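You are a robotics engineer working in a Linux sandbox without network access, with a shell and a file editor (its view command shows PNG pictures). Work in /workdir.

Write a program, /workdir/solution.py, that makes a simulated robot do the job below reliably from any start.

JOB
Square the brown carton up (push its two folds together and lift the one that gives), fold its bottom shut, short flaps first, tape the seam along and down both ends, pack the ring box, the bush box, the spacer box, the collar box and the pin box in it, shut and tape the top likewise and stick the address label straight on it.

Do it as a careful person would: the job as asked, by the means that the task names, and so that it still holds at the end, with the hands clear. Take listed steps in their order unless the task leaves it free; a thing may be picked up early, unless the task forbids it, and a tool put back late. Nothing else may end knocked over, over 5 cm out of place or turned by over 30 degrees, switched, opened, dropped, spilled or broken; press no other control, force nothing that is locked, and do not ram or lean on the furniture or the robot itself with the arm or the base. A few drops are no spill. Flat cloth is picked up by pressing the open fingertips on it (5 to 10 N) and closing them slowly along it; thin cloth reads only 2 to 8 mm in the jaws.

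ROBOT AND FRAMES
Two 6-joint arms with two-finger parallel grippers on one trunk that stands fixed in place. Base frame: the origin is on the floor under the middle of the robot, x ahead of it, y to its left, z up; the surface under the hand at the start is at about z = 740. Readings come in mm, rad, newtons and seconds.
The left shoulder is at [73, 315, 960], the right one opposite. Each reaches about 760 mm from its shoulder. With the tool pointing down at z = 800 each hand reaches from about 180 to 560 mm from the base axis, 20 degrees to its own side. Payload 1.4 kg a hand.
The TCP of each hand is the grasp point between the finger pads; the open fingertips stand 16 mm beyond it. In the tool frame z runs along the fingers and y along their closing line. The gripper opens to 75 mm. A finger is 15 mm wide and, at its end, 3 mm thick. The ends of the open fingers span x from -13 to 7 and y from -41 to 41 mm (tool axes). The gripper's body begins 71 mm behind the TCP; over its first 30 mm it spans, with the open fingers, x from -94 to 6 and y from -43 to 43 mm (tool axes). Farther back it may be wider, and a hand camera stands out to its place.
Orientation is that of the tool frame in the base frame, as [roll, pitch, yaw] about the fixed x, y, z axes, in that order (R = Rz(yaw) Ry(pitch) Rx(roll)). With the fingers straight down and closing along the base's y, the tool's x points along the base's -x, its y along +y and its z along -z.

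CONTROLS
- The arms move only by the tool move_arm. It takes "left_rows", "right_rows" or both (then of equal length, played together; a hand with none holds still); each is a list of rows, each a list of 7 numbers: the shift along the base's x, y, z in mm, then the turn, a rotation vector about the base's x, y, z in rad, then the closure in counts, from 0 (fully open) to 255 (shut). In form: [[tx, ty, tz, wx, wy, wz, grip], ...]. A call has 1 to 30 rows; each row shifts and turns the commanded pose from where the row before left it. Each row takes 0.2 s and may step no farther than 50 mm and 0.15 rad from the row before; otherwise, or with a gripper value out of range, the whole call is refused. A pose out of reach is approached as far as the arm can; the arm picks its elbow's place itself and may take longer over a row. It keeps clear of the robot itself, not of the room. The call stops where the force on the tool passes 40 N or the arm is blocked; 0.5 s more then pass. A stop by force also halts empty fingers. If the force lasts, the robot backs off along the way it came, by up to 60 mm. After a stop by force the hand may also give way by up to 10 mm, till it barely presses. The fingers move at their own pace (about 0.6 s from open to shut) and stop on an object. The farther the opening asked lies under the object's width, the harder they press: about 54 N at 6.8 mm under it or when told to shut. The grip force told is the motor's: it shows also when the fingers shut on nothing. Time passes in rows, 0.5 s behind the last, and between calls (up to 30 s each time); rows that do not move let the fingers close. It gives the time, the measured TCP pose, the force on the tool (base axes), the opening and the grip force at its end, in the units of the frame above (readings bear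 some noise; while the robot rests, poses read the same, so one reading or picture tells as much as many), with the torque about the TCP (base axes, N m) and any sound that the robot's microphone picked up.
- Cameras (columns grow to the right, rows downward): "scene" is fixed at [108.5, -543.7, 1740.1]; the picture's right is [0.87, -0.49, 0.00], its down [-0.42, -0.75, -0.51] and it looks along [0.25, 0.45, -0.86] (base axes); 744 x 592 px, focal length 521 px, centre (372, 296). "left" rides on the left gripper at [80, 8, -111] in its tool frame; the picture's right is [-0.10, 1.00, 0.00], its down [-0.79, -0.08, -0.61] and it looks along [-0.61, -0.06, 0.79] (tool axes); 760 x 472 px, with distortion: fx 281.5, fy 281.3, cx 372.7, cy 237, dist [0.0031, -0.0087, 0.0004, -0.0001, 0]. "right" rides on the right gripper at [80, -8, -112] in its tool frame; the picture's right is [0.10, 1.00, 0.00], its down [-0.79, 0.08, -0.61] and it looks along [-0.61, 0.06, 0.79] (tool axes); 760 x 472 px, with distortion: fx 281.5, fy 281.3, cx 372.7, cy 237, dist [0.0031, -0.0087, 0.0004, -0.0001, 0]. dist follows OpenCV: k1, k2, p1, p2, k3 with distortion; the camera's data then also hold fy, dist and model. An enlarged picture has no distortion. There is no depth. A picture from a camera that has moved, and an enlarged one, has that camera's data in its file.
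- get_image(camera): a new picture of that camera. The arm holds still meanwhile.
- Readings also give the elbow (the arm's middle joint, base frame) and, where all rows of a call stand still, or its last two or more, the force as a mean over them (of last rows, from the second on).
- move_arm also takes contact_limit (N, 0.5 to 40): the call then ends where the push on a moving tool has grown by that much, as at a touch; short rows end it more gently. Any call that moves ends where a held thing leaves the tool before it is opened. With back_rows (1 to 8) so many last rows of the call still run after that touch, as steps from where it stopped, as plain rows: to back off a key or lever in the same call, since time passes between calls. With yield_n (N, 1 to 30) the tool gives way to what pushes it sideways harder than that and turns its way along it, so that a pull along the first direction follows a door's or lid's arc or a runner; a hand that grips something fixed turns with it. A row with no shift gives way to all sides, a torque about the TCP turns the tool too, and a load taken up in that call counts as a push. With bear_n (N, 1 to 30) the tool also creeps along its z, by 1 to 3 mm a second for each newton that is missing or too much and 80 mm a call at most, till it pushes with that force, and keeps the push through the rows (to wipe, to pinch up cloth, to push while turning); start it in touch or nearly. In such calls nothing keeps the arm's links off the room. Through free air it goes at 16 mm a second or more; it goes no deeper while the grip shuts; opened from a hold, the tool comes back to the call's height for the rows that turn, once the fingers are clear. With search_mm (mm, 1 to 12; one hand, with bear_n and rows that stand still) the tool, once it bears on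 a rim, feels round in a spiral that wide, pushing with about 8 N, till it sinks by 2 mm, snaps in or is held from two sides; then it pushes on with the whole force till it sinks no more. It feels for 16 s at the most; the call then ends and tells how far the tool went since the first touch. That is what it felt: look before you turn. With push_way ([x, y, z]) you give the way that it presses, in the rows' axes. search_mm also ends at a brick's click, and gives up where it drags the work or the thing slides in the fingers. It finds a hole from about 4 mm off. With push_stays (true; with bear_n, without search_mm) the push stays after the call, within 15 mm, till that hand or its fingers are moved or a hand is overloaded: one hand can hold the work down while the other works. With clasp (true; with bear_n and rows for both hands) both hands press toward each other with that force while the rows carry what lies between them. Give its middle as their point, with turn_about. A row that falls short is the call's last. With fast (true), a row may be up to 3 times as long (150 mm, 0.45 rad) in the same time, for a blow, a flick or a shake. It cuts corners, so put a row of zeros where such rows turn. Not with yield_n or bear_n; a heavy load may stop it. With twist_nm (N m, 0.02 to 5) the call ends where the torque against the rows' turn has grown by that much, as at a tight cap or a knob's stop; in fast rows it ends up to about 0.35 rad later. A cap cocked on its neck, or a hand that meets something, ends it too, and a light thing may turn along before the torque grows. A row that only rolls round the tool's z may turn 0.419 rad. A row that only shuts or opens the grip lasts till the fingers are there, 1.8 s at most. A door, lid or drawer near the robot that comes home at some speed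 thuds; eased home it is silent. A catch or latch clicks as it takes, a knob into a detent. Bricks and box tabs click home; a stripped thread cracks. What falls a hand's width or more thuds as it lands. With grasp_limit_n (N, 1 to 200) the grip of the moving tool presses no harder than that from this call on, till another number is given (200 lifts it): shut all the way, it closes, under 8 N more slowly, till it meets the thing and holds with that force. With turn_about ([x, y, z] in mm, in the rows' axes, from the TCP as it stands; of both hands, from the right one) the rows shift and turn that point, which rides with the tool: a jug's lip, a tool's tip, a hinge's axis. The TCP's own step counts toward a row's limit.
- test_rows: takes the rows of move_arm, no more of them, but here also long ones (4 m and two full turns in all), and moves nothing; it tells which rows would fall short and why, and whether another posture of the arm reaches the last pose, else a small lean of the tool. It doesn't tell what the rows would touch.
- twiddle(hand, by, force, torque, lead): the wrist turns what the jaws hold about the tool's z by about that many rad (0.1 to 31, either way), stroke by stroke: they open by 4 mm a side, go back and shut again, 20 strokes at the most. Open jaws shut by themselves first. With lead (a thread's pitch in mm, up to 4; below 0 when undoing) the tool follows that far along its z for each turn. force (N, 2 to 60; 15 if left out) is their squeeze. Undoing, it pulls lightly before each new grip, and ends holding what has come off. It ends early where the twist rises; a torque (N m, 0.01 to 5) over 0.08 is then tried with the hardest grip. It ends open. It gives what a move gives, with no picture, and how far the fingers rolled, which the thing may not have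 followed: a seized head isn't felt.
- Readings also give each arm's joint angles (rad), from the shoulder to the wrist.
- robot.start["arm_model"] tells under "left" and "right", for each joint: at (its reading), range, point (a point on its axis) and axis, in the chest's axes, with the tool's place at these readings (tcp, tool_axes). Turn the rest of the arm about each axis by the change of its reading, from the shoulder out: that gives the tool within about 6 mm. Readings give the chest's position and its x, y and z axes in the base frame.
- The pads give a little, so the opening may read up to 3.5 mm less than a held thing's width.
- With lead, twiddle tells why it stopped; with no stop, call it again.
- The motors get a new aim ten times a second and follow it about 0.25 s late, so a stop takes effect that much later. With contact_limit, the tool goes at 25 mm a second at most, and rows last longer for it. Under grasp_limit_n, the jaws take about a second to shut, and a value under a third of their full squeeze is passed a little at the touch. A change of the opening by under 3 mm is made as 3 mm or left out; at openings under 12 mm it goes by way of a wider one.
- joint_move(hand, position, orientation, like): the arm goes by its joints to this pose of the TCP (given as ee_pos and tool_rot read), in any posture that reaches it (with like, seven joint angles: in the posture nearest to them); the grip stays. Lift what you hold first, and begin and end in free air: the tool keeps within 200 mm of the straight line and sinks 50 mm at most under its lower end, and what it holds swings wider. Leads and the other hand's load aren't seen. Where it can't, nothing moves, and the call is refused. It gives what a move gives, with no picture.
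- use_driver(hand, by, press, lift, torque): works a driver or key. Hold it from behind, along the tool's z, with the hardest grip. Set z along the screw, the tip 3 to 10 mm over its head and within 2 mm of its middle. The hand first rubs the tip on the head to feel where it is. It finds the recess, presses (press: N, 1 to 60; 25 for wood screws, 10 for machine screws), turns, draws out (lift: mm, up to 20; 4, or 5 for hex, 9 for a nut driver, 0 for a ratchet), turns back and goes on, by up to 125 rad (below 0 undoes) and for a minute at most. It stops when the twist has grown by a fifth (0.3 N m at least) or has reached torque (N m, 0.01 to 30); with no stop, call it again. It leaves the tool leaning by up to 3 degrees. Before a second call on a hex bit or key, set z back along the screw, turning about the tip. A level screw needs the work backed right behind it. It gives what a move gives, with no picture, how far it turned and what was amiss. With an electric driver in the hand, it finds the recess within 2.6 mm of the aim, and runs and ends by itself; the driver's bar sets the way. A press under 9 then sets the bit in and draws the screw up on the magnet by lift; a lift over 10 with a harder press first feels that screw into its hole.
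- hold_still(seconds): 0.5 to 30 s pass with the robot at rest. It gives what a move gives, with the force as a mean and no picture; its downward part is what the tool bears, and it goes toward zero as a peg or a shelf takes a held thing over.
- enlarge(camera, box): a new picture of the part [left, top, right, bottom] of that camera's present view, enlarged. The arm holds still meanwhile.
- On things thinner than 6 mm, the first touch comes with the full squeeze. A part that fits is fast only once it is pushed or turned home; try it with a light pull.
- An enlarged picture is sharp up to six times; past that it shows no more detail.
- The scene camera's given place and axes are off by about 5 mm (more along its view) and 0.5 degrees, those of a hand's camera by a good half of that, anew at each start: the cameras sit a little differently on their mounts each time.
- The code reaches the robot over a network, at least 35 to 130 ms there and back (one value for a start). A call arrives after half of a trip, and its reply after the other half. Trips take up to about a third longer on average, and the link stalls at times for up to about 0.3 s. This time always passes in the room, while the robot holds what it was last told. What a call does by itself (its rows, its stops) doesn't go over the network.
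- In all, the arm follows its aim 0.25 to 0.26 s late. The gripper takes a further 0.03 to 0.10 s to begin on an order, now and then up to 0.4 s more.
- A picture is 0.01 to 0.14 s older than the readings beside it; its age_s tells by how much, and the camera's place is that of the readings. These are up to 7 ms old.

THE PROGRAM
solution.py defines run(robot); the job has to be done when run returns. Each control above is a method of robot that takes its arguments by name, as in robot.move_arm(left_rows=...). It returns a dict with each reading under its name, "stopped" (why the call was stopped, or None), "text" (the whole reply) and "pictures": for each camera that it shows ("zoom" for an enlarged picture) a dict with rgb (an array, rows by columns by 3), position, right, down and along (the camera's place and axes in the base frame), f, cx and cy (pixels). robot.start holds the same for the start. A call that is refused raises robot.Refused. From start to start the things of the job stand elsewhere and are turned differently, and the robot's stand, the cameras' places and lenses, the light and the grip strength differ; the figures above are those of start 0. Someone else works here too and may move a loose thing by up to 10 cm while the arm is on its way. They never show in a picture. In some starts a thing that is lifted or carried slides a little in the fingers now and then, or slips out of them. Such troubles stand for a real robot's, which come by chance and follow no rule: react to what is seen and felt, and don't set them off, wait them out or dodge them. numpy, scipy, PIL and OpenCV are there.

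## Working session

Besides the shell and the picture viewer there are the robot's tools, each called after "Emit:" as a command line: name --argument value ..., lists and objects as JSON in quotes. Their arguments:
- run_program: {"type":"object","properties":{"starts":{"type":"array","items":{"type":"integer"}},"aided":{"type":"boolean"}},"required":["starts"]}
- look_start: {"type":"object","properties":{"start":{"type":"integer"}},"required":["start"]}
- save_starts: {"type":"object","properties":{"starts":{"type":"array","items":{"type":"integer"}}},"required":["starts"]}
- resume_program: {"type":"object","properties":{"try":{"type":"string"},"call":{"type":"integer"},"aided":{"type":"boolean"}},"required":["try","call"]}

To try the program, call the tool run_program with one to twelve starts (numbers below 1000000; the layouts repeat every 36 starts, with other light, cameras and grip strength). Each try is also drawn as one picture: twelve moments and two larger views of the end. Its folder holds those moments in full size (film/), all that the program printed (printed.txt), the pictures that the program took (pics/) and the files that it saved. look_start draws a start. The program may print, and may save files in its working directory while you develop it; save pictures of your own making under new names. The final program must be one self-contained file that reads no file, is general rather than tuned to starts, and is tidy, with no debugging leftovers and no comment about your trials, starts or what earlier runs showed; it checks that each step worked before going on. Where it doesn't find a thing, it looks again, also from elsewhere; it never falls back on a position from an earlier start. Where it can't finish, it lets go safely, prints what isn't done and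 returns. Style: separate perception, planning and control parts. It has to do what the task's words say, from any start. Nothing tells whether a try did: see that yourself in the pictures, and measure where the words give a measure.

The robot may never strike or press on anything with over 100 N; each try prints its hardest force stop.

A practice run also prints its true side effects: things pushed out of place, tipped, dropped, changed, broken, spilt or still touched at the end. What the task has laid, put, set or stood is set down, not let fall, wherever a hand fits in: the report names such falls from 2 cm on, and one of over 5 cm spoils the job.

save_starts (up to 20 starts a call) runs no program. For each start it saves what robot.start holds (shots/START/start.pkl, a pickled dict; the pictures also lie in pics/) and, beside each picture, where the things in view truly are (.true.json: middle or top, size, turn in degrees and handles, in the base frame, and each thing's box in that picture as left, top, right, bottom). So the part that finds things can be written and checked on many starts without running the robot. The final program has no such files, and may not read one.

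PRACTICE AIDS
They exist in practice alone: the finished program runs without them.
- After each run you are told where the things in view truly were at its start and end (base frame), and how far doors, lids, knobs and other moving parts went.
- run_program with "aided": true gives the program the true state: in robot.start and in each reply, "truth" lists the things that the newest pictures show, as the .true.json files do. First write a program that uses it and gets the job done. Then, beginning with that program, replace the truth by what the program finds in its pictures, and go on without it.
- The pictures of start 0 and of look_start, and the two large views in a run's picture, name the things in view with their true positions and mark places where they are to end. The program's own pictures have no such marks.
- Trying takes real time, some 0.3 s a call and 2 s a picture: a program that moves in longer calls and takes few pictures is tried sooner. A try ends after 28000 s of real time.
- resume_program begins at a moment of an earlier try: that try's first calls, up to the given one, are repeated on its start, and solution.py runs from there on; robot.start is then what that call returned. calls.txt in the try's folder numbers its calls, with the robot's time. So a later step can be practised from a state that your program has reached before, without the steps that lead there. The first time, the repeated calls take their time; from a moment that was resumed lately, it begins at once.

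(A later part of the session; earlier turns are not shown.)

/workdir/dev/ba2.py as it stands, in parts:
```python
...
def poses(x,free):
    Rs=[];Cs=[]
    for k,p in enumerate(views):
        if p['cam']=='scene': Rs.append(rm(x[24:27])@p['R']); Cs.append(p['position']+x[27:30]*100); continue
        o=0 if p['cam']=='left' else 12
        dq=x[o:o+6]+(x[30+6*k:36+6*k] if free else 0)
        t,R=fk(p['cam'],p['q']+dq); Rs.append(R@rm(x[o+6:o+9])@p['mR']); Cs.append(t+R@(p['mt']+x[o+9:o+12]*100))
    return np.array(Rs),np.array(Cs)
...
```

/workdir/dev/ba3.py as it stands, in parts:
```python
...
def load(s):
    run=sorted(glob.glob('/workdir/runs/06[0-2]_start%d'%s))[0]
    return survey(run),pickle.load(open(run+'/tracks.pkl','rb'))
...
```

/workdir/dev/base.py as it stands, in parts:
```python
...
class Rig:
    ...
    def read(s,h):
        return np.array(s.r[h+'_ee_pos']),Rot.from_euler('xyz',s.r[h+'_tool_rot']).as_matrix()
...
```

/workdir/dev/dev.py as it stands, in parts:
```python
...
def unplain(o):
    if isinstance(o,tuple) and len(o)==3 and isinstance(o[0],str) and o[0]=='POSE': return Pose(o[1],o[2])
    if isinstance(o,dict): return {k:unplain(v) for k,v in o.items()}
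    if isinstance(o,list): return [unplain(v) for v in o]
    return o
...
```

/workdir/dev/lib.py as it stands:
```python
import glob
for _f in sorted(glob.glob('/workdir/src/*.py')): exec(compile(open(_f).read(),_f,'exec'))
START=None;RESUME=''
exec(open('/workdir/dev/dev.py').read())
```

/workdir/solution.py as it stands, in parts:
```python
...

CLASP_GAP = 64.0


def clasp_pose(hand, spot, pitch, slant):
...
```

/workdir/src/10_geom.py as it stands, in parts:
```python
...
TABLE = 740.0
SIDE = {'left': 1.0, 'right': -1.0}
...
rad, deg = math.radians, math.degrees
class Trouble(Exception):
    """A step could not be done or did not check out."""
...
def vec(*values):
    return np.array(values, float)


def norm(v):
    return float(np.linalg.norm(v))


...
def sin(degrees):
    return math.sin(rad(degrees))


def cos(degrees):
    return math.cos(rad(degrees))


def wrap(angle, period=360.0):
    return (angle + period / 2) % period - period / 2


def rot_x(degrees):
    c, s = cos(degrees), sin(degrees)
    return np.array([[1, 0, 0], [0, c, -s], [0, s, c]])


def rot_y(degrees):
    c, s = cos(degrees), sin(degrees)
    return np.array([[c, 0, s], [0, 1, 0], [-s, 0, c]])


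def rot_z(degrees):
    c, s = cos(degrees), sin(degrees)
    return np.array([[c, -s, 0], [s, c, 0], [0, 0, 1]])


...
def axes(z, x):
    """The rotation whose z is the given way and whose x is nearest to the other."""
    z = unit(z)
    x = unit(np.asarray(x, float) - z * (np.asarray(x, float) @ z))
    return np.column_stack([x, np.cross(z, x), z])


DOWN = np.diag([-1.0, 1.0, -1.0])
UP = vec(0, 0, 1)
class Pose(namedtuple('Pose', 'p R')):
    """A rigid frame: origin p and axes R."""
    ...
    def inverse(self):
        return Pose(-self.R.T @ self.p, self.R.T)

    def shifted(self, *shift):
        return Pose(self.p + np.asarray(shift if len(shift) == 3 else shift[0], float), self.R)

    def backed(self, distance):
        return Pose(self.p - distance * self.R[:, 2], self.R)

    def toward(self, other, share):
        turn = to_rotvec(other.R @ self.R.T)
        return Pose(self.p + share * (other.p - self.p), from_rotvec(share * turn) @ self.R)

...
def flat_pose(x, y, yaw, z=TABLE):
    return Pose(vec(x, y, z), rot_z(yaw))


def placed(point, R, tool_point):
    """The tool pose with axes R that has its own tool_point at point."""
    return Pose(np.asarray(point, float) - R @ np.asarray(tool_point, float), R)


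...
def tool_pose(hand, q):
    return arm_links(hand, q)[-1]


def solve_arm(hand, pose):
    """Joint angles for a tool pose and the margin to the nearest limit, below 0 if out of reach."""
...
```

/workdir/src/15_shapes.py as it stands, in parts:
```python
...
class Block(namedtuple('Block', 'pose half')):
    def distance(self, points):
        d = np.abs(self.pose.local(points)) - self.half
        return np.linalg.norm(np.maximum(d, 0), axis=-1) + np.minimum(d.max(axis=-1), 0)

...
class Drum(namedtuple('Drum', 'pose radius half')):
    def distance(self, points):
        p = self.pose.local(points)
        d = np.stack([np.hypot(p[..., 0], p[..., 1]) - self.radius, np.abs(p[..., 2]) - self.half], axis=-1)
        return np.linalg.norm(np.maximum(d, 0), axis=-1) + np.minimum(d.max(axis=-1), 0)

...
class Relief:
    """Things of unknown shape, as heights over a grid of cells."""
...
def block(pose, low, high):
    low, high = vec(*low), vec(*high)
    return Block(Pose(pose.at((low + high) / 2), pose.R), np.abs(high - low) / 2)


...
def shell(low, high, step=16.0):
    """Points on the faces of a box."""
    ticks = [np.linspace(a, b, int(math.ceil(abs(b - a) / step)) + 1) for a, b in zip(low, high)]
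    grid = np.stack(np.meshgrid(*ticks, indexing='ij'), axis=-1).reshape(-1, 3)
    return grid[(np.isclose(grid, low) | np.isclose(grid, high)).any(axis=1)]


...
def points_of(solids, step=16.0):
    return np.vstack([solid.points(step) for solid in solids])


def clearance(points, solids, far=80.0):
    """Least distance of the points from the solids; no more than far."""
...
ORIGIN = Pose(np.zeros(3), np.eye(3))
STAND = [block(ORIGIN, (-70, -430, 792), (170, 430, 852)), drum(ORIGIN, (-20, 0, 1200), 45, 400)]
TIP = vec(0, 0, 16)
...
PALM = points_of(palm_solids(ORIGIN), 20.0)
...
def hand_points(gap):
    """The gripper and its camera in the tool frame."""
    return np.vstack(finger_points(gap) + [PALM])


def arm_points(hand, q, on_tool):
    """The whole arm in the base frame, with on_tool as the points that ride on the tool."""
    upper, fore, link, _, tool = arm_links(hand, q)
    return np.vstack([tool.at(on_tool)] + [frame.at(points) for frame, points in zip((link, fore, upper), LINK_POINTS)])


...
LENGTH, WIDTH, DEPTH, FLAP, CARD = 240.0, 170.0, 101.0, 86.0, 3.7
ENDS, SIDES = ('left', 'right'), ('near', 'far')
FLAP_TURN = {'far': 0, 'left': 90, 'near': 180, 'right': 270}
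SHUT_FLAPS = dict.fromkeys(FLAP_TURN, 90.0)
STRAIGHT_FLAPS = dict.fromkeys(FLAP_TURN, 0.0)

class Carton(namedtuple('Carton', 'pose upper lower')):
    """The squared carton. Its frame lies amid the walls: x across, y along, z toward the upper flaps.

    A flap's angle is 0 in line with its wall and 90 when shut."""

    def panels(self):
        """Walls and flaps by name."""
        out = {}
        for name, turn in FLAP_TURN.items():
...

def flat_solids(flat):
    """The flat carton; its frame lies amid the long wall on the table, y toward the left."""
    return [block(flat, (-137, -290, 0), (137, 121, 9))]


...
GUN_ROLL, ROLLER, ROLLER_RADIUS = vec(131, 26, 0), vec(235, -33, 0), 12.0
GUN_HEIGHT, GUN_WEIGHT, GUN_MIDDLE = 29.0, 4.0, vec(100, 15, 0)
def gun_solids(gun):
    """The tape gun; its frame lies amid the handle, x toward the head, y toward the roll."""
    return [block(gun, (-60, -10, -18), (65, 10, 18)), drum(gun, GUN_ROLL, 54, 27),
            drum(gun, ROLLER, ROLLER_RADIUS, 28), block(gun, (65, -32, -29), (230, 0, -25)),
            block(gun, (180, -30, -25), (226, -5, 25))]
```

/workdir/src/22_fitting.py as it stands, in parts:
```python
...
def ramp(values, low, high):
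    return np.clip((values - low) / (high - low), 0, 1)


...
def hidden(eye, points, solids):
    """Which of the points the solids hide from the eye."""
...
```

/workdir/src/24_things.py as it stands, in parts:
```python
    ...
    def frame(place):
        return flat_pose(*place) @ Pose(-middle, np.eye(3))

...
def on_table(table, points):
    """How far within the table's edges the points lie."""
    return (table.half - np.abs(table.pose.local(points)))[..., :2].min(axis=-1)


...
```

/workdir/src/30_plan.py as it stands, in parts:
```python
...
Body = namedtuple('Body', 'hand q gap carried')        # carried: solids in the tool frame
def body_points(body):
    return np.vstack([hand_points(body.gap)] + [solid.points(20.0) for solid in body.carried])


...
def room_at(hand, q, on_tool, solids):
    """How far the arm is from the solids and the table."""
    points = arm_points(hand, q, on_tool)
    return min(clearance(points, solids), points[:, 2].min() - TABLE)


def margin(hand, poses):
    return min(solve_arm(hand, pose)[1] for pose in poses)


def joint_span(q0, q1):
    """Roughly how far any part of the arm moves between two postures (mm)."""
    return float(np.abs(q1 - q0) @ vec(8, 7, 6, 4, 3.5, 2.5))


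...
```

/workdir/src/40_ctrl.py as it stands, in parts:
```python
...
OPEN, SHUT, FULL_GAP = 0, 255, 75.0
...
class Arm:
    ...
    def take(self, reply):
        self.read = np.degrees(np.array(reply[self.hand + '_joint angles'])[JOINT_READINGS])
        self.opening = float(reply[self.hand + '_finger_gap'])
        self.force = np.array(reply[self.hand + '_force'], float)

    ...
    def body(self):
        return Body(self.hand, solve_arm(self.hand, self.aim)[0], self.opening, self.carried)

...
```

```bash
cd /workdir; python3 - <<'E'
p='src/15_shapes.py'; s=open(p).read()
a=s.index("class Carton("); b=s.index("def flat_solids")
s=s[:a]+'''class Carton(namedtuple('Carton', 'pose upper lower shear')):
    """The opened carton. Its frame lies amid the walls: x across, y along, z toward the upper flaps.

    A flap's angle is 0 in line with its wall and 90 when shut; shear is how far the walls are from square."""

    def panels(self):
        """Walls and flaps by name."""
        out = {}
        for name, turn in FLAP_TURN.items():
            if name in ENDS:
                wall, half = Pose(rot_z(turn) @ vec(LENGTH / 2 + 0.8, 0, 0), rot_z(turn + self.shear)), WIDTH / 2
            else:
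                wall, half = Pose(rot_z(turn + self.shear) @ vec(WIDTH / 2 + 0.8, 0, 0), rot_z(turn)), LENGTH / 2
            wall = self.pose @ wall
            out[name] = block(wall, (-CARD / 2, -half - 1, -DEPTH / 2), (CARD / 2, half + 1, DEPTH / 2))
            hinge = DEPTH / 2 - (CARD if name in ENDS else 0)
            for end, way, angles in (('upper', 1, self.upper), ('lower', -1, self.lower)):
                flap = wall @ Pose(vec(0, 0, way * hinge), rot_y(-way * angles[name]))
                out[end + ' ' + name] = block(flap, (-CARD / 2, 2 - half, 0), (CARD / 2, half - 2, way * FLAP))
        return out

    def solids(self):
        return list(self.panels().values())

    def at(self, pose):
        return self._replace(pose=pose)

    def bent(self, **angles):
        return self._replace(upper={**self.upper, **angles})

    def rested(self):
        """The same carton with its lowest point on the table."""
        low = min(panel.pose.p[2] - np.abs(panel.pose.R[2]) @ panel.half for panel in self.solids())
        return self.at(self.pose.shifted(0, 0, TABLE - low))

    @property
    def place(self):
        """Where it stands: x, y and the yaw of its length from the base's y."""
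        return vec(*self.pose.p[:2], deg(math.atan2(-self.pose.R[0, 1], self.pose.R[1, 1])))

    def moved(self, place, tilt=0.0):
        """The same carton at another place, tipped forward about its length by tilt."""
        turn = rot_z(place[2]) @ rot_y(tilt) @ rot_z(-self.place[2])
        return self.at(Pose(vec(*place[:2], TABLE), turn @ self.pose.R)).rested()

    def inverted(self):
        """The same carton, described with its lower flaps as the upper ones."""
        upper, lower = ({**angles, 'near': angles['far'], 'far': angles['near']} for angles in (self.lower, self.upper))
        return Carton(self.pose @ Pose(np.zeros(3), rot_y(180)), upper, lower, -self.shear)

    @property
    def rim(self):
        """The frame at the hinges of the upper short flaps."""
        return Pose(self.pose.at(0, 0, DEPTH / 2 - CARD), self.pose.R)

    @property
    def seam(self):
        """The frame on the shut upper flaps, x along the seam toward the left."""
        return Pose(self.pose.at(0, 0, DEPTH / 2 + CARD / 2), self.pose.R @ rot_z(90))


def raised(flat, angle):
    """The carton with its end walls raised by angle from where it lay flat; its bottom flaps are the upper ones."""
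    middle = Pose(vec(0, -WIDTH / 2 * cos(angle), 0), rot_y(-90))
    return Carton(flat @ middle, STRAIGHT_FLAPS, STRAIGHT_FLAPS, angle - 90).rested()


def flat_frame(carton):
    """The frame of the wall that a lying carton rests on."""
    return flat_pose(*carton.place) @ Pose(vec(0, -WIDTH / 2 * sin(carton.shear), 0), np.eye(3))


'''+s[b:]
open(p,'w').write(s)
E
cat > src/28_world.py <<'E'


class World:
    """What is known of the things on the table. A thing in a hand or in the carton is not listed."""

    def __init__(self):
        self.clutter = [block(ORIGIN, (170, -900, 700), (1000, 900, 880)), block(ORIGIN, (630, -700, 700), (1000, 700, 1030))]
        self.table = self.label = self.gun = self.flat = self.carton = None
        self.boxes = {}

    def things(self):
        things = {name: [box] for name, box in self.boxes.items()}
        for name, thing, shape in (('feeder', self.label, feeder_solids), ('gun', self.gun, gun_solids),
                                   ('carton', self.flat, flat_solids), ('carton', self.carton, Carton.solids)):
            if thing:
                things[name] = shape(thing)
        return things

    def solids(self, *left_out):
        return STAND + self.clutter + [solid for name, solids in self.things().items() if name not in left_out for solid in solids]

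    def fixtures(self):
        """What is never to be moved."""
        return self.solids('gun', 'carton', *BOXES)
E
cat >> src/30_plan.py <<'E'


class Sweep(namedtuple('Sweep', 'spare points')):
    """The space that a step takes, and the least margin to the arms' limits in it."""

    def __or__(self, other):
        return Sweep(min(self.spare, other.spare), np.vstack([self.points, other.points]))

    def room(self, solids):
        return min(2.5 * self.spare, clearance(self.points, solids))


def sweep(solids=(), on_tool=None, **poses):
    """The sweep of the solids and of the hands at their poses."""
    on_tool = hand_points(20) if on_tool is None else on_tool
    postures = [(hand, *solve_arm(hand, pose)) for hand, line in poses.items() for pose in line]
    return Sweep(min([spare for *_, spare in postures], default=90),
                 np.vstack([solid.points(22.0) for solid in solids] + [arm_points(hand, q, on_tool) for hand, q, _ in postures]))


def best_of(options, judge, enough):
    """The option (cost, choice) for which judge(choice), up to enough, is most above the cost; and that judgement."""
    best = (-math.inf, None, -math.inf)
    for cost, choice in sorted(options, key=lambda option: option[0]):
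        if enough - cost <= best[0]:
            break
        worth = judge(choice)
        best = max(best, (min(worth, enough) - cost, choice, worth), key=lambda option: option[0])
    return best[1:]


def lookout(body, camera, points, facing, solids, distance, shunned=()):
    """A tool pose, quick to get to, from which the hand's camera sees the points; it keeps from the shunned eyes."""
    middle, options = points.mean(axis=0), []
    for azimuth, elevation, scale in product(range(0, 360, 20), (30, 42, 54, 66, 80), (0.8, 1.0, 1.25)):
        way = rot_z(azimuth) @ vec(cos(elevation), 0, sin(elevation))
        eye, seen = middle + scale * distance * way, None
        for roll in range(0, 360, 30):
            pose = Pose(eye, axes(-way, UP) @ rot_z(roll) @ rot_x(-22))
            q, spare = solve_arm(body.hand, pose @ camera.mount.inverse())
            if spare > 6:
                if seen is None:
                    sight = (eye - points) / np.linalg.norm(eye - points, axis=1, keepdims=True)
                    seen = ramp((sight * facing).sum(axis=1), 0.1, 0.55) * ~hidden(eye, points, solids)
                local = pose.local(points)
                column, row = (camera.f * local[:, :2] / np.maximum(local[:, 2:], 1)).T
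                shown = (np.abs(column) < 350) & (row > -225) & (row < np.clip(np.abs(column) - 150, -55, 80))
                cost = joint_span(body.q, q) / 45 + 8 * scale + sum(max(0, 40 - norm(eye - other) / 5) for other in shunned)
                options.append((cost - 100 * (seen * shown).mean(), q))
    on_tool = body_points(body)
    q, room = best_of(options, lambda q: 5 * room_at(body.hand, q, on_tool, solids), 200)
    if room < 50:
        raise Trouble('the %s hand finds no place to look from' % body.hand)
    return tool_pose(body.hand, q)
E
cat > src/32_carton_plan.py <<'E'


# =============================================================================
# Planning: how the hands work the carton
# =============================================================================

# ----------------------------------------------------------------------------- squaring it up

def drag_pose(hand, flat, height):
    """A fingertip over the flat carton."""
    return flat @ placed((0, 70 if hand == 'left' else -200, height), rot_y(-12) @ DOWN, TIP)


def drag_path(flat, goal, solids):
    """Frames through which the flat carton slides to its goal with most room from the solids."""
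    def path_by(detour):
        via = flat.toward(goal, 0.5)
        via = Pose(via.p + (*detour[:2], 0), flat.toward(goal, detour[2]).R)
        return [a.toward(b, share) for a, b in ((flat, via), (via, goal)) for share in (0.25, 0.5, 0.75, 1)]

    def room(detour):
        return clearance(points_of([flat_solids(frame)[0] for frame in path_by(detour)], 20.0), solids)

    detours = product((0, -25, 25), (0, -25, -50), (0.5, 0.1, 0.9))
    return path_by(best_of([(math.hypot(x, y) / 20 + abs(share - 0.5), (x, y, share)) for x, y, share in detours], room, 20)[0])


def stop_pose(flat, y, z=-1.0):
    """The left fingertips on the table, as a stop for the left fold."""
    return flat @ placed((0, y, z), rot_x(-48) @ DOWN, (0, 3, 16))


def straddle_pose(flat, angle, gap, y=0.0, z=-1.0):
    """The right fingers astride the right fold, when the end walls are raised by angle."""
    lean = np.interp(angle, (8, 25, 80, 135), (25, 40, 38, 22))
    fold = vec(0, -LENGTH / 2 - WIDTH * cos(angle), 2 * CARD + WIDTH * sin(angle))
    return flat @ placed(fold + (0, y + gap * cos(lean), z), rot_x(lean) @ DOWN, (0, gap / 2, 16))


def squaring_sweep(flat):
    return sweep(flat_solids(flat) + raised(flat, 135).solids(),
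                 left=[stop_pose(flat, 106), stop_pose(flat, 160), stop_pose(flat, 210, 10)],
                 right=[straddle_pose(flat, angle, 20) for angle in (2, 30, 90, 135)])


# ----------------------------------------------------------------------------- moving it

CLASP_GAP = 64.0


def clasp_pose(hand, spot, pitch, slant):
    """Both fingertips on an end wall at spot (x, z), in the carton's frame.

    The fingers slant toward the way that pitch names; with a slant above 0 their flat side faces the wall."""
    side = SIDE[hand]
    along = vec(cos(pitch), 0, -sin(pitch))
    fingers = cos(slant) * vec(0, -side, 0) + sin(slant) * along
    return placed((spot[0], side * (LENGTH / 2 + 3), spot[1]), axes(fingers, -along), (5 if slant > 0 else -8, 0, 16))


def off_wall(hand, clasp, distance):
    return clasp.shifted(0, SIDE[hand] * distance, 0)


def clasp_line(hand, clasp, path):
    away = off_wall(hand, clasp, 28)
    return [path[0] @ away, path[-1] @ away] + [frame @ clasp for frame in path]


def best_clasp(hand, carton, path, spot, solids):
    """The clasp that has most room all along the carton's path, and that room."""
    own, on_tool = carton.at(ORIGIN).solids(), hand_points(CLASP_GAP)
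    options = []
    for pitch, slant in product(range(-180, 180, 10), (-25, -15, 20, 30, 40, 48)):
        clasp = clasp_pose(hand, spot, pitch, slant)
        line = clasp_line(hand, clasp, path)
        if margin(hand, line[:2]) > -5:
            options.append((abs(slant - 25) / 10 - min(margin(hand, line), 20), clasp))

    def room(clasp):
        postures = [solve_arm(hand, pose) for pose in clasp_line(hand, clasp, path)]
        return min([clearance(clasp.at(PALM), own)] + [min(3 * spare, room_at(hand, q, on_tool, solids)) for q, spare in postures])

    return best_of(options, lambda clasp: 2 * room(clasp), 40) if options else (None, -math.inf)


def slide_path(carton, place):
    return [carton.pose.toward(carton.moved(place).pose, share) for share in np.linspace(0, 1, 5)]


def tumble_path(carton, place):
    """A quarter turn forward about the carton's length, just clear of the table."""
    path = [carton.moved(carton.place + (place - carton.place) * angle / 90, angle).pose for angle in np.linspace(0, 90, 10)]
    return path[:1] + [frame.shifted(0, 0, 13) for frame in path] + path[-1:]


def carry_sweep(carton, path, spot, solids):
    out = sweep([solid for frame in path[::2] + path[-1:] for solid in carton.at(frame).solids()])
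    for hand in SIDE:
        clasp, _ = best_clasp(hand, carton, path, spot, solids)
        if clasp is None:
            return out._replace(spare=-90)
        out |= sweep(on_tool=hand_points(CLASP_GAP), **{hand: clasp_line(hand, clasp, path)})
    return out


# ----------------------------------------------------------------------------- its flaps

def short_pose(hand, rim, angle, out=0.0, aside=0.0):
    """The shut fingertips on the outside of the short flap at the hand's own end."""
    side, lean = SIDE[hand], np.interp(angle, (-90, 0, 110, 172), (76, 55, 42, 2))
    radius, off = np.interp(angle, (-90, 0, 90, 120, 160), (70, 62, 54, 54, 62)), 4.5 + out
    point = (aside, side * (LENGTH / 2 - radius * sin(angle) + off * cos(angle)), radius * cos(angle) + off * sin(angle))
    R = rot_y(-np.interp(angle, (0, 100), (18, 0))) @ axes((0, -side * sin(lean), -cos(lean)), (0, side, 0))
    return rim @ placed(point, R, (np.interp(angle, (0, 90, 150), (-6, 3, 6)), 0, 16))


def spread_pose(hand, rim, angle, inside=0.0, radius=None):
    """The shut fingertips on the inside of that flap, which leans outward by angle."""
    side, lean, off = SIDE[hand], np.interp(angle, (0, 130), (22, 38)), 3 + inside
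    radius = radius or np.interp(angle, (0, 40), (72, 64))
    point = (0, side * (LENGTH / 2 + radius * sin(angle) - off * cos(angle)), radius * cos(angle) + off * sin(angle))
    return rim @ placed(point, axes((0, -side * sin(lean), -cos(lean)), (0, side, 0)), (3, 0, 16))


def long_pose(hand, rim, angle, out=0.0):
    """The shut fingertips on the outside of a long flap: the left hand's is the far one, the right hand's the near one."""
    side, radius = SIDE[hand], 68.0
    off = 4.5 + out + (np.interp(angle, (0, 40), (11, 0)) if hand == 'left' else 2)
    lean = np.interp(angle, (0, 40), (12, 0)) if hand == 'left' else np.interp(angle, (0, 90), (25, 0))
    point = (side * (WIDTH / 2 - radius * sin(angle) + off * cos(angle)), side * 16, CARD + radius * cos(angle) + off * sin(angle))
    return rim @ placed(point, axes(rot_y(-lean) @ vec(0, -side * sin(50), -cos(50)), (0, side, 0)), (3, 0, 16))


def folding_sweep(carton, first=0.0):
    rim = carton.rim
    return sweep(carton.solids(), **{hand: [short_pose(hand, rim, first, 25), long_pose(hand, rim, 0, 22)]
                                     + [short_pose(hand, rim, angle) for angle in (0, 60, 120, 177)]
                                     + [long_pose(hand, rim, angle) for angle in (40, 95)] for hand in SIDE})


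def spreading_sweep(carton):
    rim = carton.rim
    return sweep(carton.bent(left=-130, right=-130).solids(),
                 **{hand: [spread_pose(hand, rim, 0, 35, 115)] + [spread_pose(hand, rim, angle) for angle in (0, 70, 130)]
                    for hand in SIDE})


# ----------------------------------------------------------------------------- tape and label

TAPE_GRASP = Pose(vec(45, 0, 0), rot_z(180) @ DOWN)       # the right hand in the gun's frame, to tape ...
CARRY_GRASP = Pose(vec(10, 0, 0), DOWN)                   # ... and to lay the gun somewhere else
TAB, WALL = 54.0, LENGTH / 2 + 2.7 + ROLLER_RADIUS        # the roller's way down an end wall, and its u there
START_LEAN, END_LEAN = -15.0, 62.0
ROLLER_WAY = ((-200, -25, -20), (-WALL, -TAB, START_LEAN), (-WALL, 18, START_LEAN), (0, 12, 0), (113, 12, 30),
              (142, 17, 50), (146, -14, END_LEAN), (WALL, -TAB, END_LEAN), (190, -10, 58), (200, 60, 45))


def gun_over(seam, u, z, lean):
    """The gun with its roller at (u, z) in the seam's frame and its handle leaning toward +u."""
    x, y = vec(-sin(lean), 0, -cos(lean)), vec(-cos(lean), 0, sin(lean))
    return seam @ placed((u, 0, z), np.column_stack([x, y, np.cross(x, y)]), ROLLER)


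def roof_pose(seam, u, z):
    """The open left hand astride the seam."""
    return seam @ placed((u, 0, z), axes((-sin(48), 0, -cos(48)), (1, 0, 0)), (3, 0, 16))


def best_prop(seam, solids):
    """Where the left fingertips can press on the carton with most room from the solids, and that room."""
    on_tool = hand_points(10)
    options = [(lean / 4 + abs(w) / 10, placed(seam.at(u, w, 0), rot_z(yaw) @ rot_y(-lean) @ DOWN @ rot_z(roll), TIP))
               for u, w, yaw, lean, roll in product((-30, 0, 30), (-30, 0, 30), (-45, -30, -15), (28, 36, 44), (-80, -50, 0))]

    def room(pose):
        q, spare = solve_arm('left', pose)
        return min(2 * spare, clearance(arm_points('left', q, on_tool), solids)) if spare > 0 else spare

    return best_of(options, room, 50)


def taping_sweep(carton):
    seam, on_tool = carton.seam, body_points(Body('right', None, 20, gun_solids(TAPE_GRASP.inverse())))
    return (sweep(carton.solids(), hand_points(72), left=[roof_pose(seam, 0, z) for z in (0, 90)])
            | sweep(on_tool=on_tool, right=[gun_over(seam, *place) @ TAPE_GRASP for place in ROLLER_WAY]))


def label_frame(carton):
    """Where the label goes: on the near flap, beside the tape."""
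    return carton.seam @ Pose(vec(0, 42, 0), rot_z(180))


def pinch_pose(label, x, z, pitch):
    """The left fingertips, one above the other, at the label's free end."""
    return label @ placed((x, 0, z), axes((cos(pitch), 0, -sin(pitch)), (0, 1, 0)), TIP)


def dab_pose(label, x, z, lean=35.0):
    """The right fingertips over the label."""
    return label @ placed((x, 0, z), axes((-sin(lean), 0, -cos(lean)), (1, 0, 0)), TIP)


def labelling_sweep(carton):
    label = label_frame(carton)
    return sweep(carton.solids(), left=[pinch_pose(label, *place) for place in ((-42, 70, 20), (-42, 8, 28), (-130, 40, 28))],
                 right=[dab_pose(label, x, z) for x, z in ((100, 60), (42, 0), (-38, 0), (-38, 25))])
E
cat > src/34_table_plan.py <<'E'


# =============================================================================
# Planning: grasps, and where on the table everything happens
# =============================================================================

Grasp = namedtuple('Grasp', 'hand hold width gap')      # hold: the tool in the thing's frame
HOVER = 55.0
SLOTS = {'ring box': (0, 76, 0), 'bush box': (0, 76, 40), 'spacer box': (31, 2, 0),
         'collar box': (-28, 2, 0), 'pin box': (0, 6, 32)}        # across, along and height over the carton's floor


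def hand_for(pose):
    return 'left' if pose.p[1] > -80 else 'right'


def box_grasps(box, tilted=False):
    """Ways (cost, grasp) to take a box from above."""
    options = []
    for turn, lean, roll, shift in product((0, 180, 90, 270), (0, 12, -12, 25, -25, 40, -40),
                                           (0, 12, -12, 22, -22) if tilted else (0,), (0, 12, -12)):
        length, width = 2 * box.half[[1, 0] if turn % 180 else [0, 1]]
        if width < 68:
            R = rot_z(turn) @ rot_x(roll) @ rot_y(lean) @ DOWN
            hold = Pose(rot_z(turn) @ vec(shift, 0, box.half[2] - 3 - abs(lean) / 10), R)
            for play in {min(play, FULL_GAP - width) for play in (22, 14)}:
                cost = abs(lean) / 6 + abs(roll) / 2.5 + abs(shift) / 6 + (22 - play) / 2 + 8 * (width > length)
                options.append((cost, Grasp(hand_for(box.pose), hold, width, width + play)))
    return options


def grasp_room(grasp, pose, solids):
    """The room that the hand has as it comes down on a thing at pose."""
    tool = pose @ grasp.hold
    line = [tool.backed(distance) for distance in (0, 25, HOVER)]
    spare = margin(grasp.hand, line + [tool.shifted(0, 0, 30)])
    if spare < 0:
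        return 2.5 * spare - 20
    taken = sweep(on_tool=hand_points(grasp.gap), **{grasp.hand: line})
    return min(2.5 * spare, clearance(taken.points, solids), 4 * (taken.points[:, 2].min() - TABLE))


def packing_way(name, box, grasp, carton, turn):
    """The box's frames from beside the carton, over the spread short flap, to its slot."""
    across, along, height = SLOTS[name]
    side, top = SIDE[grasp.hand], height + 2 * box.half[2] - (DEPTH - 2 * CARD) + 2
    tops = ((0, side * 225, 98), (0, side * 150, 95), (0.3 * across, along, 58), (0.4 * across, along, max(18, top + 40)),
            (across, along, min(top + 45, max(-10, top + 20))), (across, along, top))
    return [carton.rim @ Pose(vec(x, y, z - box.half[2]), rot_z(turn)) for x, y, z in tops]


def best_packing(name, box, carton, solids):
    """The grasp and the box's way into the carton, or None."""
    walls = carton.solids()

    def room(choice):
        grasp, turn = choice
        line = [frame @ grasp.hold for frame in packing_way(name, box, grasp, carton, turn)]
        spare = margin(grasp.hand, line)
        if spare < 0:
            return 2.5 * spare - 20
        taken = sweep(on_tool=hand_points(grasp.width + 4), **{grasp.hand: line})
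        return min(taken.room(solids), 3 * clearance(taken.points, walls) + 6, 1.5 * grasp_room(grasp, box.pose, solids + walls))

    options = [(cost, (grasp, turn)) for cost, grasp in box_grasps(box) for turn in (90, -90) if abs(grasp.hold.R[1, 1]) > 0.9]
    (grasp, turn), worth = best_of(options, room, 18)
    return (grasp, packing_way(name, box, grasp, carton, turn)) if worth > 0 else None


def best_parking(box, table, solids, busy):
    """A grasp of the box and a place for it on the table that is out of the way of the busy points."""
    hand = hand_for(box.pose)
    grasp, worth = best_of(box_grasps(box, True), lambda grasp: 2 * grasp_room(grasp, box.pose, solids), 24)
    if worth < -16:
        raise Trouble('no way to grasp the box')
    level = Pose(grasp.hold.p, axes(grasp.hold.R[:, 2] * np.abs(np.rint(grasp.hold.R[:, 0])) - UP * abs(grasp.hold.R[2, 2]), grasp.hold.R[:, 0]))
    grasp_then = grasp._replace(hold=level, gap=grasp.width + 12)
    shoulder, options = vec(60, 300 * SIDE[hand]), []
    for x, y in product(range(200, 600, 14), range(230, 680, 14)):
        middle = vec(x, SIDE[hand] * y, box.pose.p[2])
        if on_table(table, middle) > 35 and clearance(middle[None], solids) > 25 and np.linalg.norm(busy - middle, axis=1).min() > 35:
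            cost = norm(middle - box.pose.p) / 200 + abs(norm(middle[:2] - shoulder) - 330) / 50
            options += [(cost + abs(wrap(yaw - box.pose.yaw)) / 100, flat_pose(*middle[:2], yaw, middle[2])) for yaw in range(0, 360, 30)]

    def room(pose):
        there = box._replace(pose=pose)
        points = there.points()
        least = min(on_table(table, points).min() + 5, there.distance(busy).min() - 5, clearance(points, solids))
        if least < 0:
            return least - 20
        return min(least, grasp_room(grasp_then, pose, solids), max(grasp_room(other, pose, solids) for other in upright_grasps(there)))

    pose, worth = best_of(options, room, 22) if options else (None, -1)
    if worth < 0:
        raise Trouble('no free place for the box')
    return grasp, pose @ level


def upright_grasps(box):
    return [grasp for cost, grasp in box_grasps(box) if cost < 0.6]


def gun_grasp(hold):
    return Grasp('right', hold, 20.0, 50.0)


def gun_sweep(gun):
    return sweep(gun_solids(gun), hand_points(50), right=[(gun @ hold).backed(height) for hold in (TAPE_GRASP, CARRY_GRASP)
                                                           for height in (0, HOVER + 15)])


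def best_gun_rest(world, busy):
    """Where the gun can lie out of the way such that the hand can take it either way."""
    fixtures, boxes = world.fixtures(), list(world.boxes.values())
    options = [(abs(x - 340) / 60 + abs(y + 380) / 80 + abs(yaw + 82) / 10, flat_pose(x, y, yaw, TABLE + GUN_HEIGHT))
               for x, y, yaw in product(range(230, 460, 20), range(-460, -290, 20), range(-110, -49, 10))]

    def room(gun):
        solids = gun_solids(gun)
        least = min(on_table(world.table, gun.at(np.array([(60, 0, 0), GUN_ROLL, (150, -20, 0)]))).min() - 15, clearance(busy, solids))
        if least < 0:
            return least - 20
        taken = gun_sweep(gun)
        return min(least, taken.room(fixtures), 25) - 2 * (clearance(taken.points, boxes) < 20)

    gun, worth = best_of(options, room, 25)
    if worth < -5:
        raise Trouble('no free place for the tape gun')
    return gun


def best_place(world, wanted, spans, work, stance):
    """The place near the wanted one (x, y, yaw) where work(place) has room and stance(place) is on the table."""
    fixtures = world.fixtures()

    def room(place):
        return min(on_table(world.table, stance(place)).min() + 15, work(place).room(fixtures))

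    return best_of([(norm(np.multiply(step, (1, 1, 4))) / 15, np.add(wanted, step)) for step in product(*spans)], room, 25)[0]


class Layout:
    """Where each step is done with the carton, and the space that the steps take."""

    def __init__(self, world):
        near = (range(-70, 71, 10), range(-45, 46, 15), (0,))
        turned = (range(-80, 41, 10), range(-45, 46, 15), range(-18, 13, 6))
        standing = raised(world.flat, 90).moved(vec(0, 0, 0), 90)
        closed = standing.bent(**SHUT_FLAPS)
        upright = closed.moved(closed.place, 180).inverted()
        full = upright.bent(**SHUT_FLAPS)

        def base(place):
            return flat_pose(*place).at(shell((-WIDTH / 2, -LENGTH / 2, 0), (WIDTH / 2, LENGTH / 2, 0), 1e3))

        def packing(place):
            carton = upright.moved(place)
            return spreading_sweep(carton) | folding_sweep(carton, -90)

        self.squaring = best_place(world, (400, 15, 0), near, lambda place: squaring_sweep(flat_pose(*place)),
                                   lambda place: flat_pose(*place).at(-65, 0, 0))
        self.folding = best_place(world, (410, 5, 0), near, lambda place: folding_sweep(standing.moved(place)), base)
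        self.packing = best_place(world, (400, 5, 0), near, packing, base)
        self.bottom, self.top = (best_place(world, (460, -58, 32), turned, lambda place: taping_sweep(carton.moved(place)), base)
                                 for carton in (closed, full))
        flat, fixtures = flat_pose(*self.squaring), world.fixtures()
        lying, taped = raised(flat, 90), closed.moved(self.bottom)
        turned_over = taped.moved(self.folding, 90)
        self.steps = {
            'drag': sweep([flat_solids(frame)[0] for frame in drag_path(world.flat, flat, fixtures)]),
            'square': squaring_sweep(flat),
            'stand': carry_sweep(lying, tumble_path(lying, self.folding), STAND_SPOT, fixtures),
            'fold': folding_sweep(standing.moved(self.folding)),
            'slide': carry_sweep(closed, slide_path(closed.moved(self.folding), self.bottom), SLIDE_SPOT, fixtures),
            'tape': taping_sweep(taped),
            'tip': carry_sweep(taped, tumble_path(taped, self.folding), TIP_SPOT, fixtures),
            'right': carry_sweep(turned_over, tumble_path(turned_over, self.packing), TIP_SPOT, fixtures),
            'pack': packing(self.packing),
            'slide again': carry_sweep(full, slide_path(full.moved(self.packing), self.top), SLIDE_SPOT, fixtures)}
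        points = np.vstack([taken.points for taken in self.steps.values()])
        points = points[points[:, 2] < TABLE + 90]
        self.busy = points[np.unique(np.rint(points / 12), axis=0, return_index=True)[1]]
        self.gun_rest = best_gun_rest(world, self.busy)
E
python3 - <<'E'
p='/workdir/src/32_carton_plan.py'; s=open(p).read()
s=s.replace("CLASP_GAP = 64.0\n","CLASP_GAP = 64.0\nSTAND_SPOT, TIP_SPOT, SLIDE_SPOT = (0, 35), (-32, 0), (0, 15)       # where the fingertips press on the end walls\n")
open(p,'w').write(s)
E
cat > dev/worlds.py <<'E'
exec(open('/workdir/dev/surv.py').read())
def world_of(s):
    R=unplain(pickle.load(open('/workdir/view/found%d.pkl'%s,'rb'))); T,H=pickle.load(open('/workdir/view/relief%d.pkl'%s,'rb')); W=World()
    W.table=Block(*unplain(T)); W.clutter=[Relief(vec(100,-760,TABLE),8.0,H)]; W.label,W.gun,W.flat=R['F'],R['G'],R['K']
    W.boxes={n:Block(R[n],vec(*BOXES[n][1])/2) for n in BOXES if R[n]}; return W
E
cat > dev/t24.py <<'E'
exec(open('/workdir/dev/worlds.py').read())
for s in map(int,sys.argv[1:]):
    W=world_of(s); t=time.time(); L=Layout(W); F=W.fixtures()
    print(s,'edge %.0f'%W.table.pose.at(-450,0,0)[0],*[p.astype(int) for p in (L.squaring,L.folding,L.packing,L.bottom,L.top)],'gun',L.gun_rest.p[:2].astype(int),int(L.gun_rest.yaw),'%.0fs'%(time.time()-t))
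    print('    ',' '.join('%s %d/%d'%(k,v.spare,clearance(v.points,F)) for k,v in L.steps.items()),flush=True)
E
(python3 dev/t24.py 0 6 8 9 10 13 > /tmp/a.txt 2>&1 &) ; python3 dev/t24.py 14 16 17 21 22 23; sleep 10; cat /tmp/a.txt
```

```text
14 edge 324 [400  15   0] [430   5   0] [470   5   0] [470 -58  32] [470 -58  32] gun [ 370 -360] -80 6s
     drag 90/80 square 35/59 stand 4/47 fold 12/64 slide 20/64 tape 34/47 tip 0/49 right 8/4 pack -10/64 slide again 18/48
16 edge 176 [330 -30   0] [410   5   0] [460   5   0] [440 -43  32] [440 -43  32] gun [ 270 -400] -100 7s
     drag 90/43 square 34/17 stand -1/11 fold 23/64 slide 20/27 tape 35/28 tip -4/29 right 3/-34 pack -11/-29 slide again 18/-14
17 edge 292 [400  15   0] [410   5   0] [470   5   0] [460 -58  32] [460 -58  32] gun [ 350 -380] -90 5s
     drag 90/75 square 35/37 stand 5/47 fold 23/64 slide 20/64 tape 34/41 tip 0/51 right 3/4 pack -10/48 slide again 13/62
21 edge 282 [390  15   0] [410   5   0] [470   5   0] [460 -58  32] [460 -58  32] gun [ 390 -420] -100 6s
     drag 90/58 square 36/30 stand 5/38 fold 23/64 slide 20/64 tape 34/41 tip 0/51 right 3/4 pack -10/30 slide again 13/62
22 edge 223 [330  15   0] [410   5   0] [470   5   0] [460 -58  32] [460 -58  32] gun [ 430 -440] -100 8s
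     drag 90/48 square 40/25 stand 1/19 fold 23/64 slide 20/64 tape 34/41 tip 0/51 right 0/-9 pack -10/5 slide again 13/10
23 edge 170 [340 -30   0] [410   5   0] [470   5   0] [460 -58  32] [450 -58  32] gun [ 290 -420] -100 7s
     drag 90/54 square 33/17 stand -1/15 fold 23/64 slide 21/12 tape 34/35 tip 0/29 right 3/-28 pack -10/-8 slide again 19/-5
0 edge 224 [330 -30   0] [410   5   0] [470   5   0] [460 -58  32] [460 -58  32] gun [ 250 -320] -80 6s
     drag 90/48 square 34/25 stand -1/17 fold 23/64 slide 20/54 tape 34/41 tip 0/46 right 3/-14 pack -10/-4 slide again 13/7
6 edge 274 [390  15   0] [410   5   0] [470   5   0] [460 -58  32] [460 -58  32] gun [ 430 -420] -90 5s
     drag 90/42 square 36/28 stand 5/38 fold 23/64 slide 20/64 tape 34/41 tip 0/51 right 3/4 pack -10/30 slide again 13/32
8 edge 180 [360 -30   0] [410   5   0] [470 -10   0] [430 -58  26] [430 -58  26] gun [ 270 -340] -80 8s
     drag 90/23 square 31/18 stand -1/11 fold 23/64 slide 20/31 tape 30/31 tip -4/8 right 3/12 pack -13/-31 slide again 21/-10
9 edge 180 [360 -30   0] [410   5   0] [470   5   0] [430 -58  26] [430 -58  26] gun [ 310 -400] -100 9s
     drag 90/50 square 31/18 stand -1/11 fold 23/64 slide 20/31 tape 30/31 tip -4/31 right 3/-18 pack -10/-22 slide again 16/-7
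10 edge 219 [350  15   0] [410   5   0] [470   5   0] [460 -58  32] [460 -58  32] gun [ 310 -420] -100 6s
     drag 90/43 square 40/28 stand 0/22 fold 23/64 slide 20/41 tape 34/41 tip 0/42 right 3/-27 pack -10/-7 slide again 13/17
13 edge 172 [410 -30   0] [410   5   0] [470   5   0] [440 -73  26] [440 -73  26] gun [ 250 -340] -80 7s
     drag 90/61 square 26/18 stand 5/47 fold 23/64 slide 20/37 tape 31/24 tip -2/27 right 4/8 pack -10/-25 slide again 16/-3
```

```bash
cd /workdir; cat > dev/t25.py <<'E'
exec(open('/workdir/dev/worlds.py').read())
standing=raised(ORIGIN,90).moved(vec(0,0,0),90); closed=standing.bent(**SHUT_FLAPS); upright=closed.moved(closed.place,180).inverted()
for x in (350,400,450):
    rim=upright.moved(vec(x,5,0)).rim; h='left'; print(x,rim.p)
    for n,p in [('s-90,25',short_pose(h,rim,-90,25))]+[('s%d'%a,short_pose(h,rim,a)) for a in (-90,-60,-30,0,60,120,177)]+[('sp in',spread_pose(h,rim,0,35,115))]+[('sp%d'%a,spread_pose(h,rim,a)) for a in (0,70,130)]+[('l%d'%a,long_pose(h,rim,a)) for a in (0,40,95)]:
        q,m=solve_arm(h,p); print('  ',n,'%.0f'%m,q if m<12 else '',end=';')
    print()
def desc(c):
    f=c.R[:,2]; return f
lying=raised(flat_pose(400,15,0),90)
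for name,c,spot in (('stand',lying,STAND_SPOT),('tip',closed,TIP_SPOT),('right',closed.moved(vec(0,0,0),90),TIP_SPOT)):
    print(name)
    for x0 in (340,380,420,460):
        o=''
        for x1 in (340,380,420,460):
            cc=c.moved(vec(x0,0,0)); path=tumble_path(cc,vec(x1,0,0)); cl,r=best_clasp('left',cc,path,spot,STAND)
            o+='  %3.0f/%3.0f'%(margin('left',clasp_line('left',cl,path)),r/2) if cl else '   none  '
        print(x0,o)
    cc=c.moved(vec(400,0,0)); path=tumble_path(cc,vec(410,0,0)); cl,r=best_clasp('left',cc,path,spot,STAND)
    for p in clasp_line('left',cl,path)[:3]+clasp_line('left',cl,path)[5::4]: print('    ',solve_arm('left',p)[0],p.R[:,2]*10,p.p)
E
python3 dev/t25.py
```

```text
350 [350.    5.  839.1]
   s-90,25 -25 [ -13.3   38.7  124.6   49.9   16.  -142.8];   s-90 -25 [ -13.3   33.8  124.6   54.8   16.  -142.8];   s-60 2 [  -9.2   15.5  132.6   38.8   20.1 -116.4];   s-30 26 ;   s0 36 ;   s60 45 ;   s120 53 ;   s177 49 ;   sp in 25 ;   sp0 34 ;   sp70 42 ;   sp130 40 ;   l0 49 ;   l40 45 ;   l95 46 ;
400 [400.    5.  839.1]
   s-90,25 -18 [ -11.3   43.2  113.    50.6   14.9 -136.1];   s-90 -18 [ -11.3   38.9  112.9   55.    14.9 -136.1];   s-60 6 [  -7.8   23.1  121.2   38.4   20.  -112.1];   s-30 26 ;   s0 36 ;   s60 46 ;   s120 56 ;   s177 43 ;   sp in 21 ;   sp0 30 ;   sp70 39 ;   sp130 38 ;   l0 47 ;   l40 43 ;   l95 44 ;
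450 [450.    5.  839.1]
   s-90,25 -13 [  -9.7   48.9   99.8   52.8   14.3 -130.6];   s-90 -13 [  -9.7   45.2   99.6   56.7   14.3 -130.6];   s-60 9 [  -6.7   31.1  108.4   40.3   19.9 -109. ];   s-30 26 ;   s0 36 ;   s60 45 ;   s120 53 ;   s177 36 ;   sp in 13 ;   sp0 24 ;   sp70 34 ;   sp130 37 ;   l0 38 ;   l40 42 ;   l95 43 ;
stand
340     7/ 11    2/  6    5/  4    0/  1
380     8/ 13    8/ 13    5/ 13    0/  1
420    12/ 23    8/ 23    5/ 13    8/ 11
460    13/ 23    8/ 23   10/ 17   10/ 17
     [ -7.2  44.  149.  -65.1  24.   81.1] [ 4.3 -8.7 -2.5] [361.8 167.4 829.5]
     [-5.1 45.  90.9 81.1 32.8 81.8] [-2.5 -8.7 -4.3] [411.8 167.4 914.7]
     [ -1.2  46.4 150.  -75.3  29.   88.8] [ 4.3 -8.7 -2.5] [361.8 139.4 829.5]
     [ -1.1  19.5 144.8 -22.8  29.3  88.3] [ 3.2 -8.7 -3.8] [367.  139.4 896.8]
     [ -0.9  22.1 114.5  45.1  30.   88.1] [ 0.  -8.7 -5. ] [389.2 139.4 949. ]
     [-0.8 43.1 93.3 74.9 30.4 88.6] [-2.5 -8.7 -4.3] [411.8 139.4 914.7]
tip
340    12/ 29   12/ 29   11/ 29    7/ 21
380    18/ 45   18/ 45   13/ 40   10/ 30
420    22/ 45   20/ 45   13/ 40   12/ 37
460    23/ 45   20/ 50   20/ 50   17/ 50
     [ -7.2  29.  150.7 -51.8  24.   81.2] [ 4.3 -8.7 -2.5] [364.8 167.4 878.3]
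     [-5.1 51.8 92.1 73.1 32.8 81.8] [-2.5 -8.7 -4.3] [411.8 167.4 862.8]
     [ -1.2  30.8 152.2 -61.9  29.   88.8] [ 4.3 -8.7 -2.5] [364.8 139.4 878.3]
     [ -1.1  13.3 142.8 -14.6  29.3  88.3] [ 3.2 -8.7 -3.8] [369.8 139.4 925. ]
     [ -0.9  24.9 115.8  40.8  30.   88.1] [ 0.  -8.7 -5. ] [390.7 139.4 928.5]
     [-0.8 49.9 94.7 66.6 30.4 88.6] [-2.5 -8.7 -4.3] [411.8 139.4 862.8]
right
340     5/ 10    5/ 10    5/ 10    1/ -5
380    14/ 10   14/ 10   10/ 10    1/  1
420    24/ 10   19/ 10    6/ 13    6/ 13
460    15/ 13   15/ 13   15/ 13   15/ 13
     [ -2.1  26.5 155.8 -61.3  46.2  88.5] [ 6.4 -6.7 -3.7] [392.6 165.4 863.9]
     [-1.2 63.7 71.7 75.6 48.6 88.6] [-3.7 -6.7 -6.4] [446.3 165.4 799.7]
     [  4.2  27.5 156.1 -65.3  51.7  92.7] [ 6.4 -6.7 -3.7] [392.6 137.4 863.9]
     [  3.7  14.1 142.2 -18.6  50.4  93.7] [ 4.8 -6.7 -5.7] [407.7 137.4 889.3]
     [  2.8  33.6 105.6  38.3  48.1  93.8] [ 0.  -6.7 -7.4] [434.4 137.4 865.8]
     [ 2.5 62.8 73.  72.2 46.8 92.9] [-3.7 -6.7 -6.4] [446.3 137.4 799.7]
```

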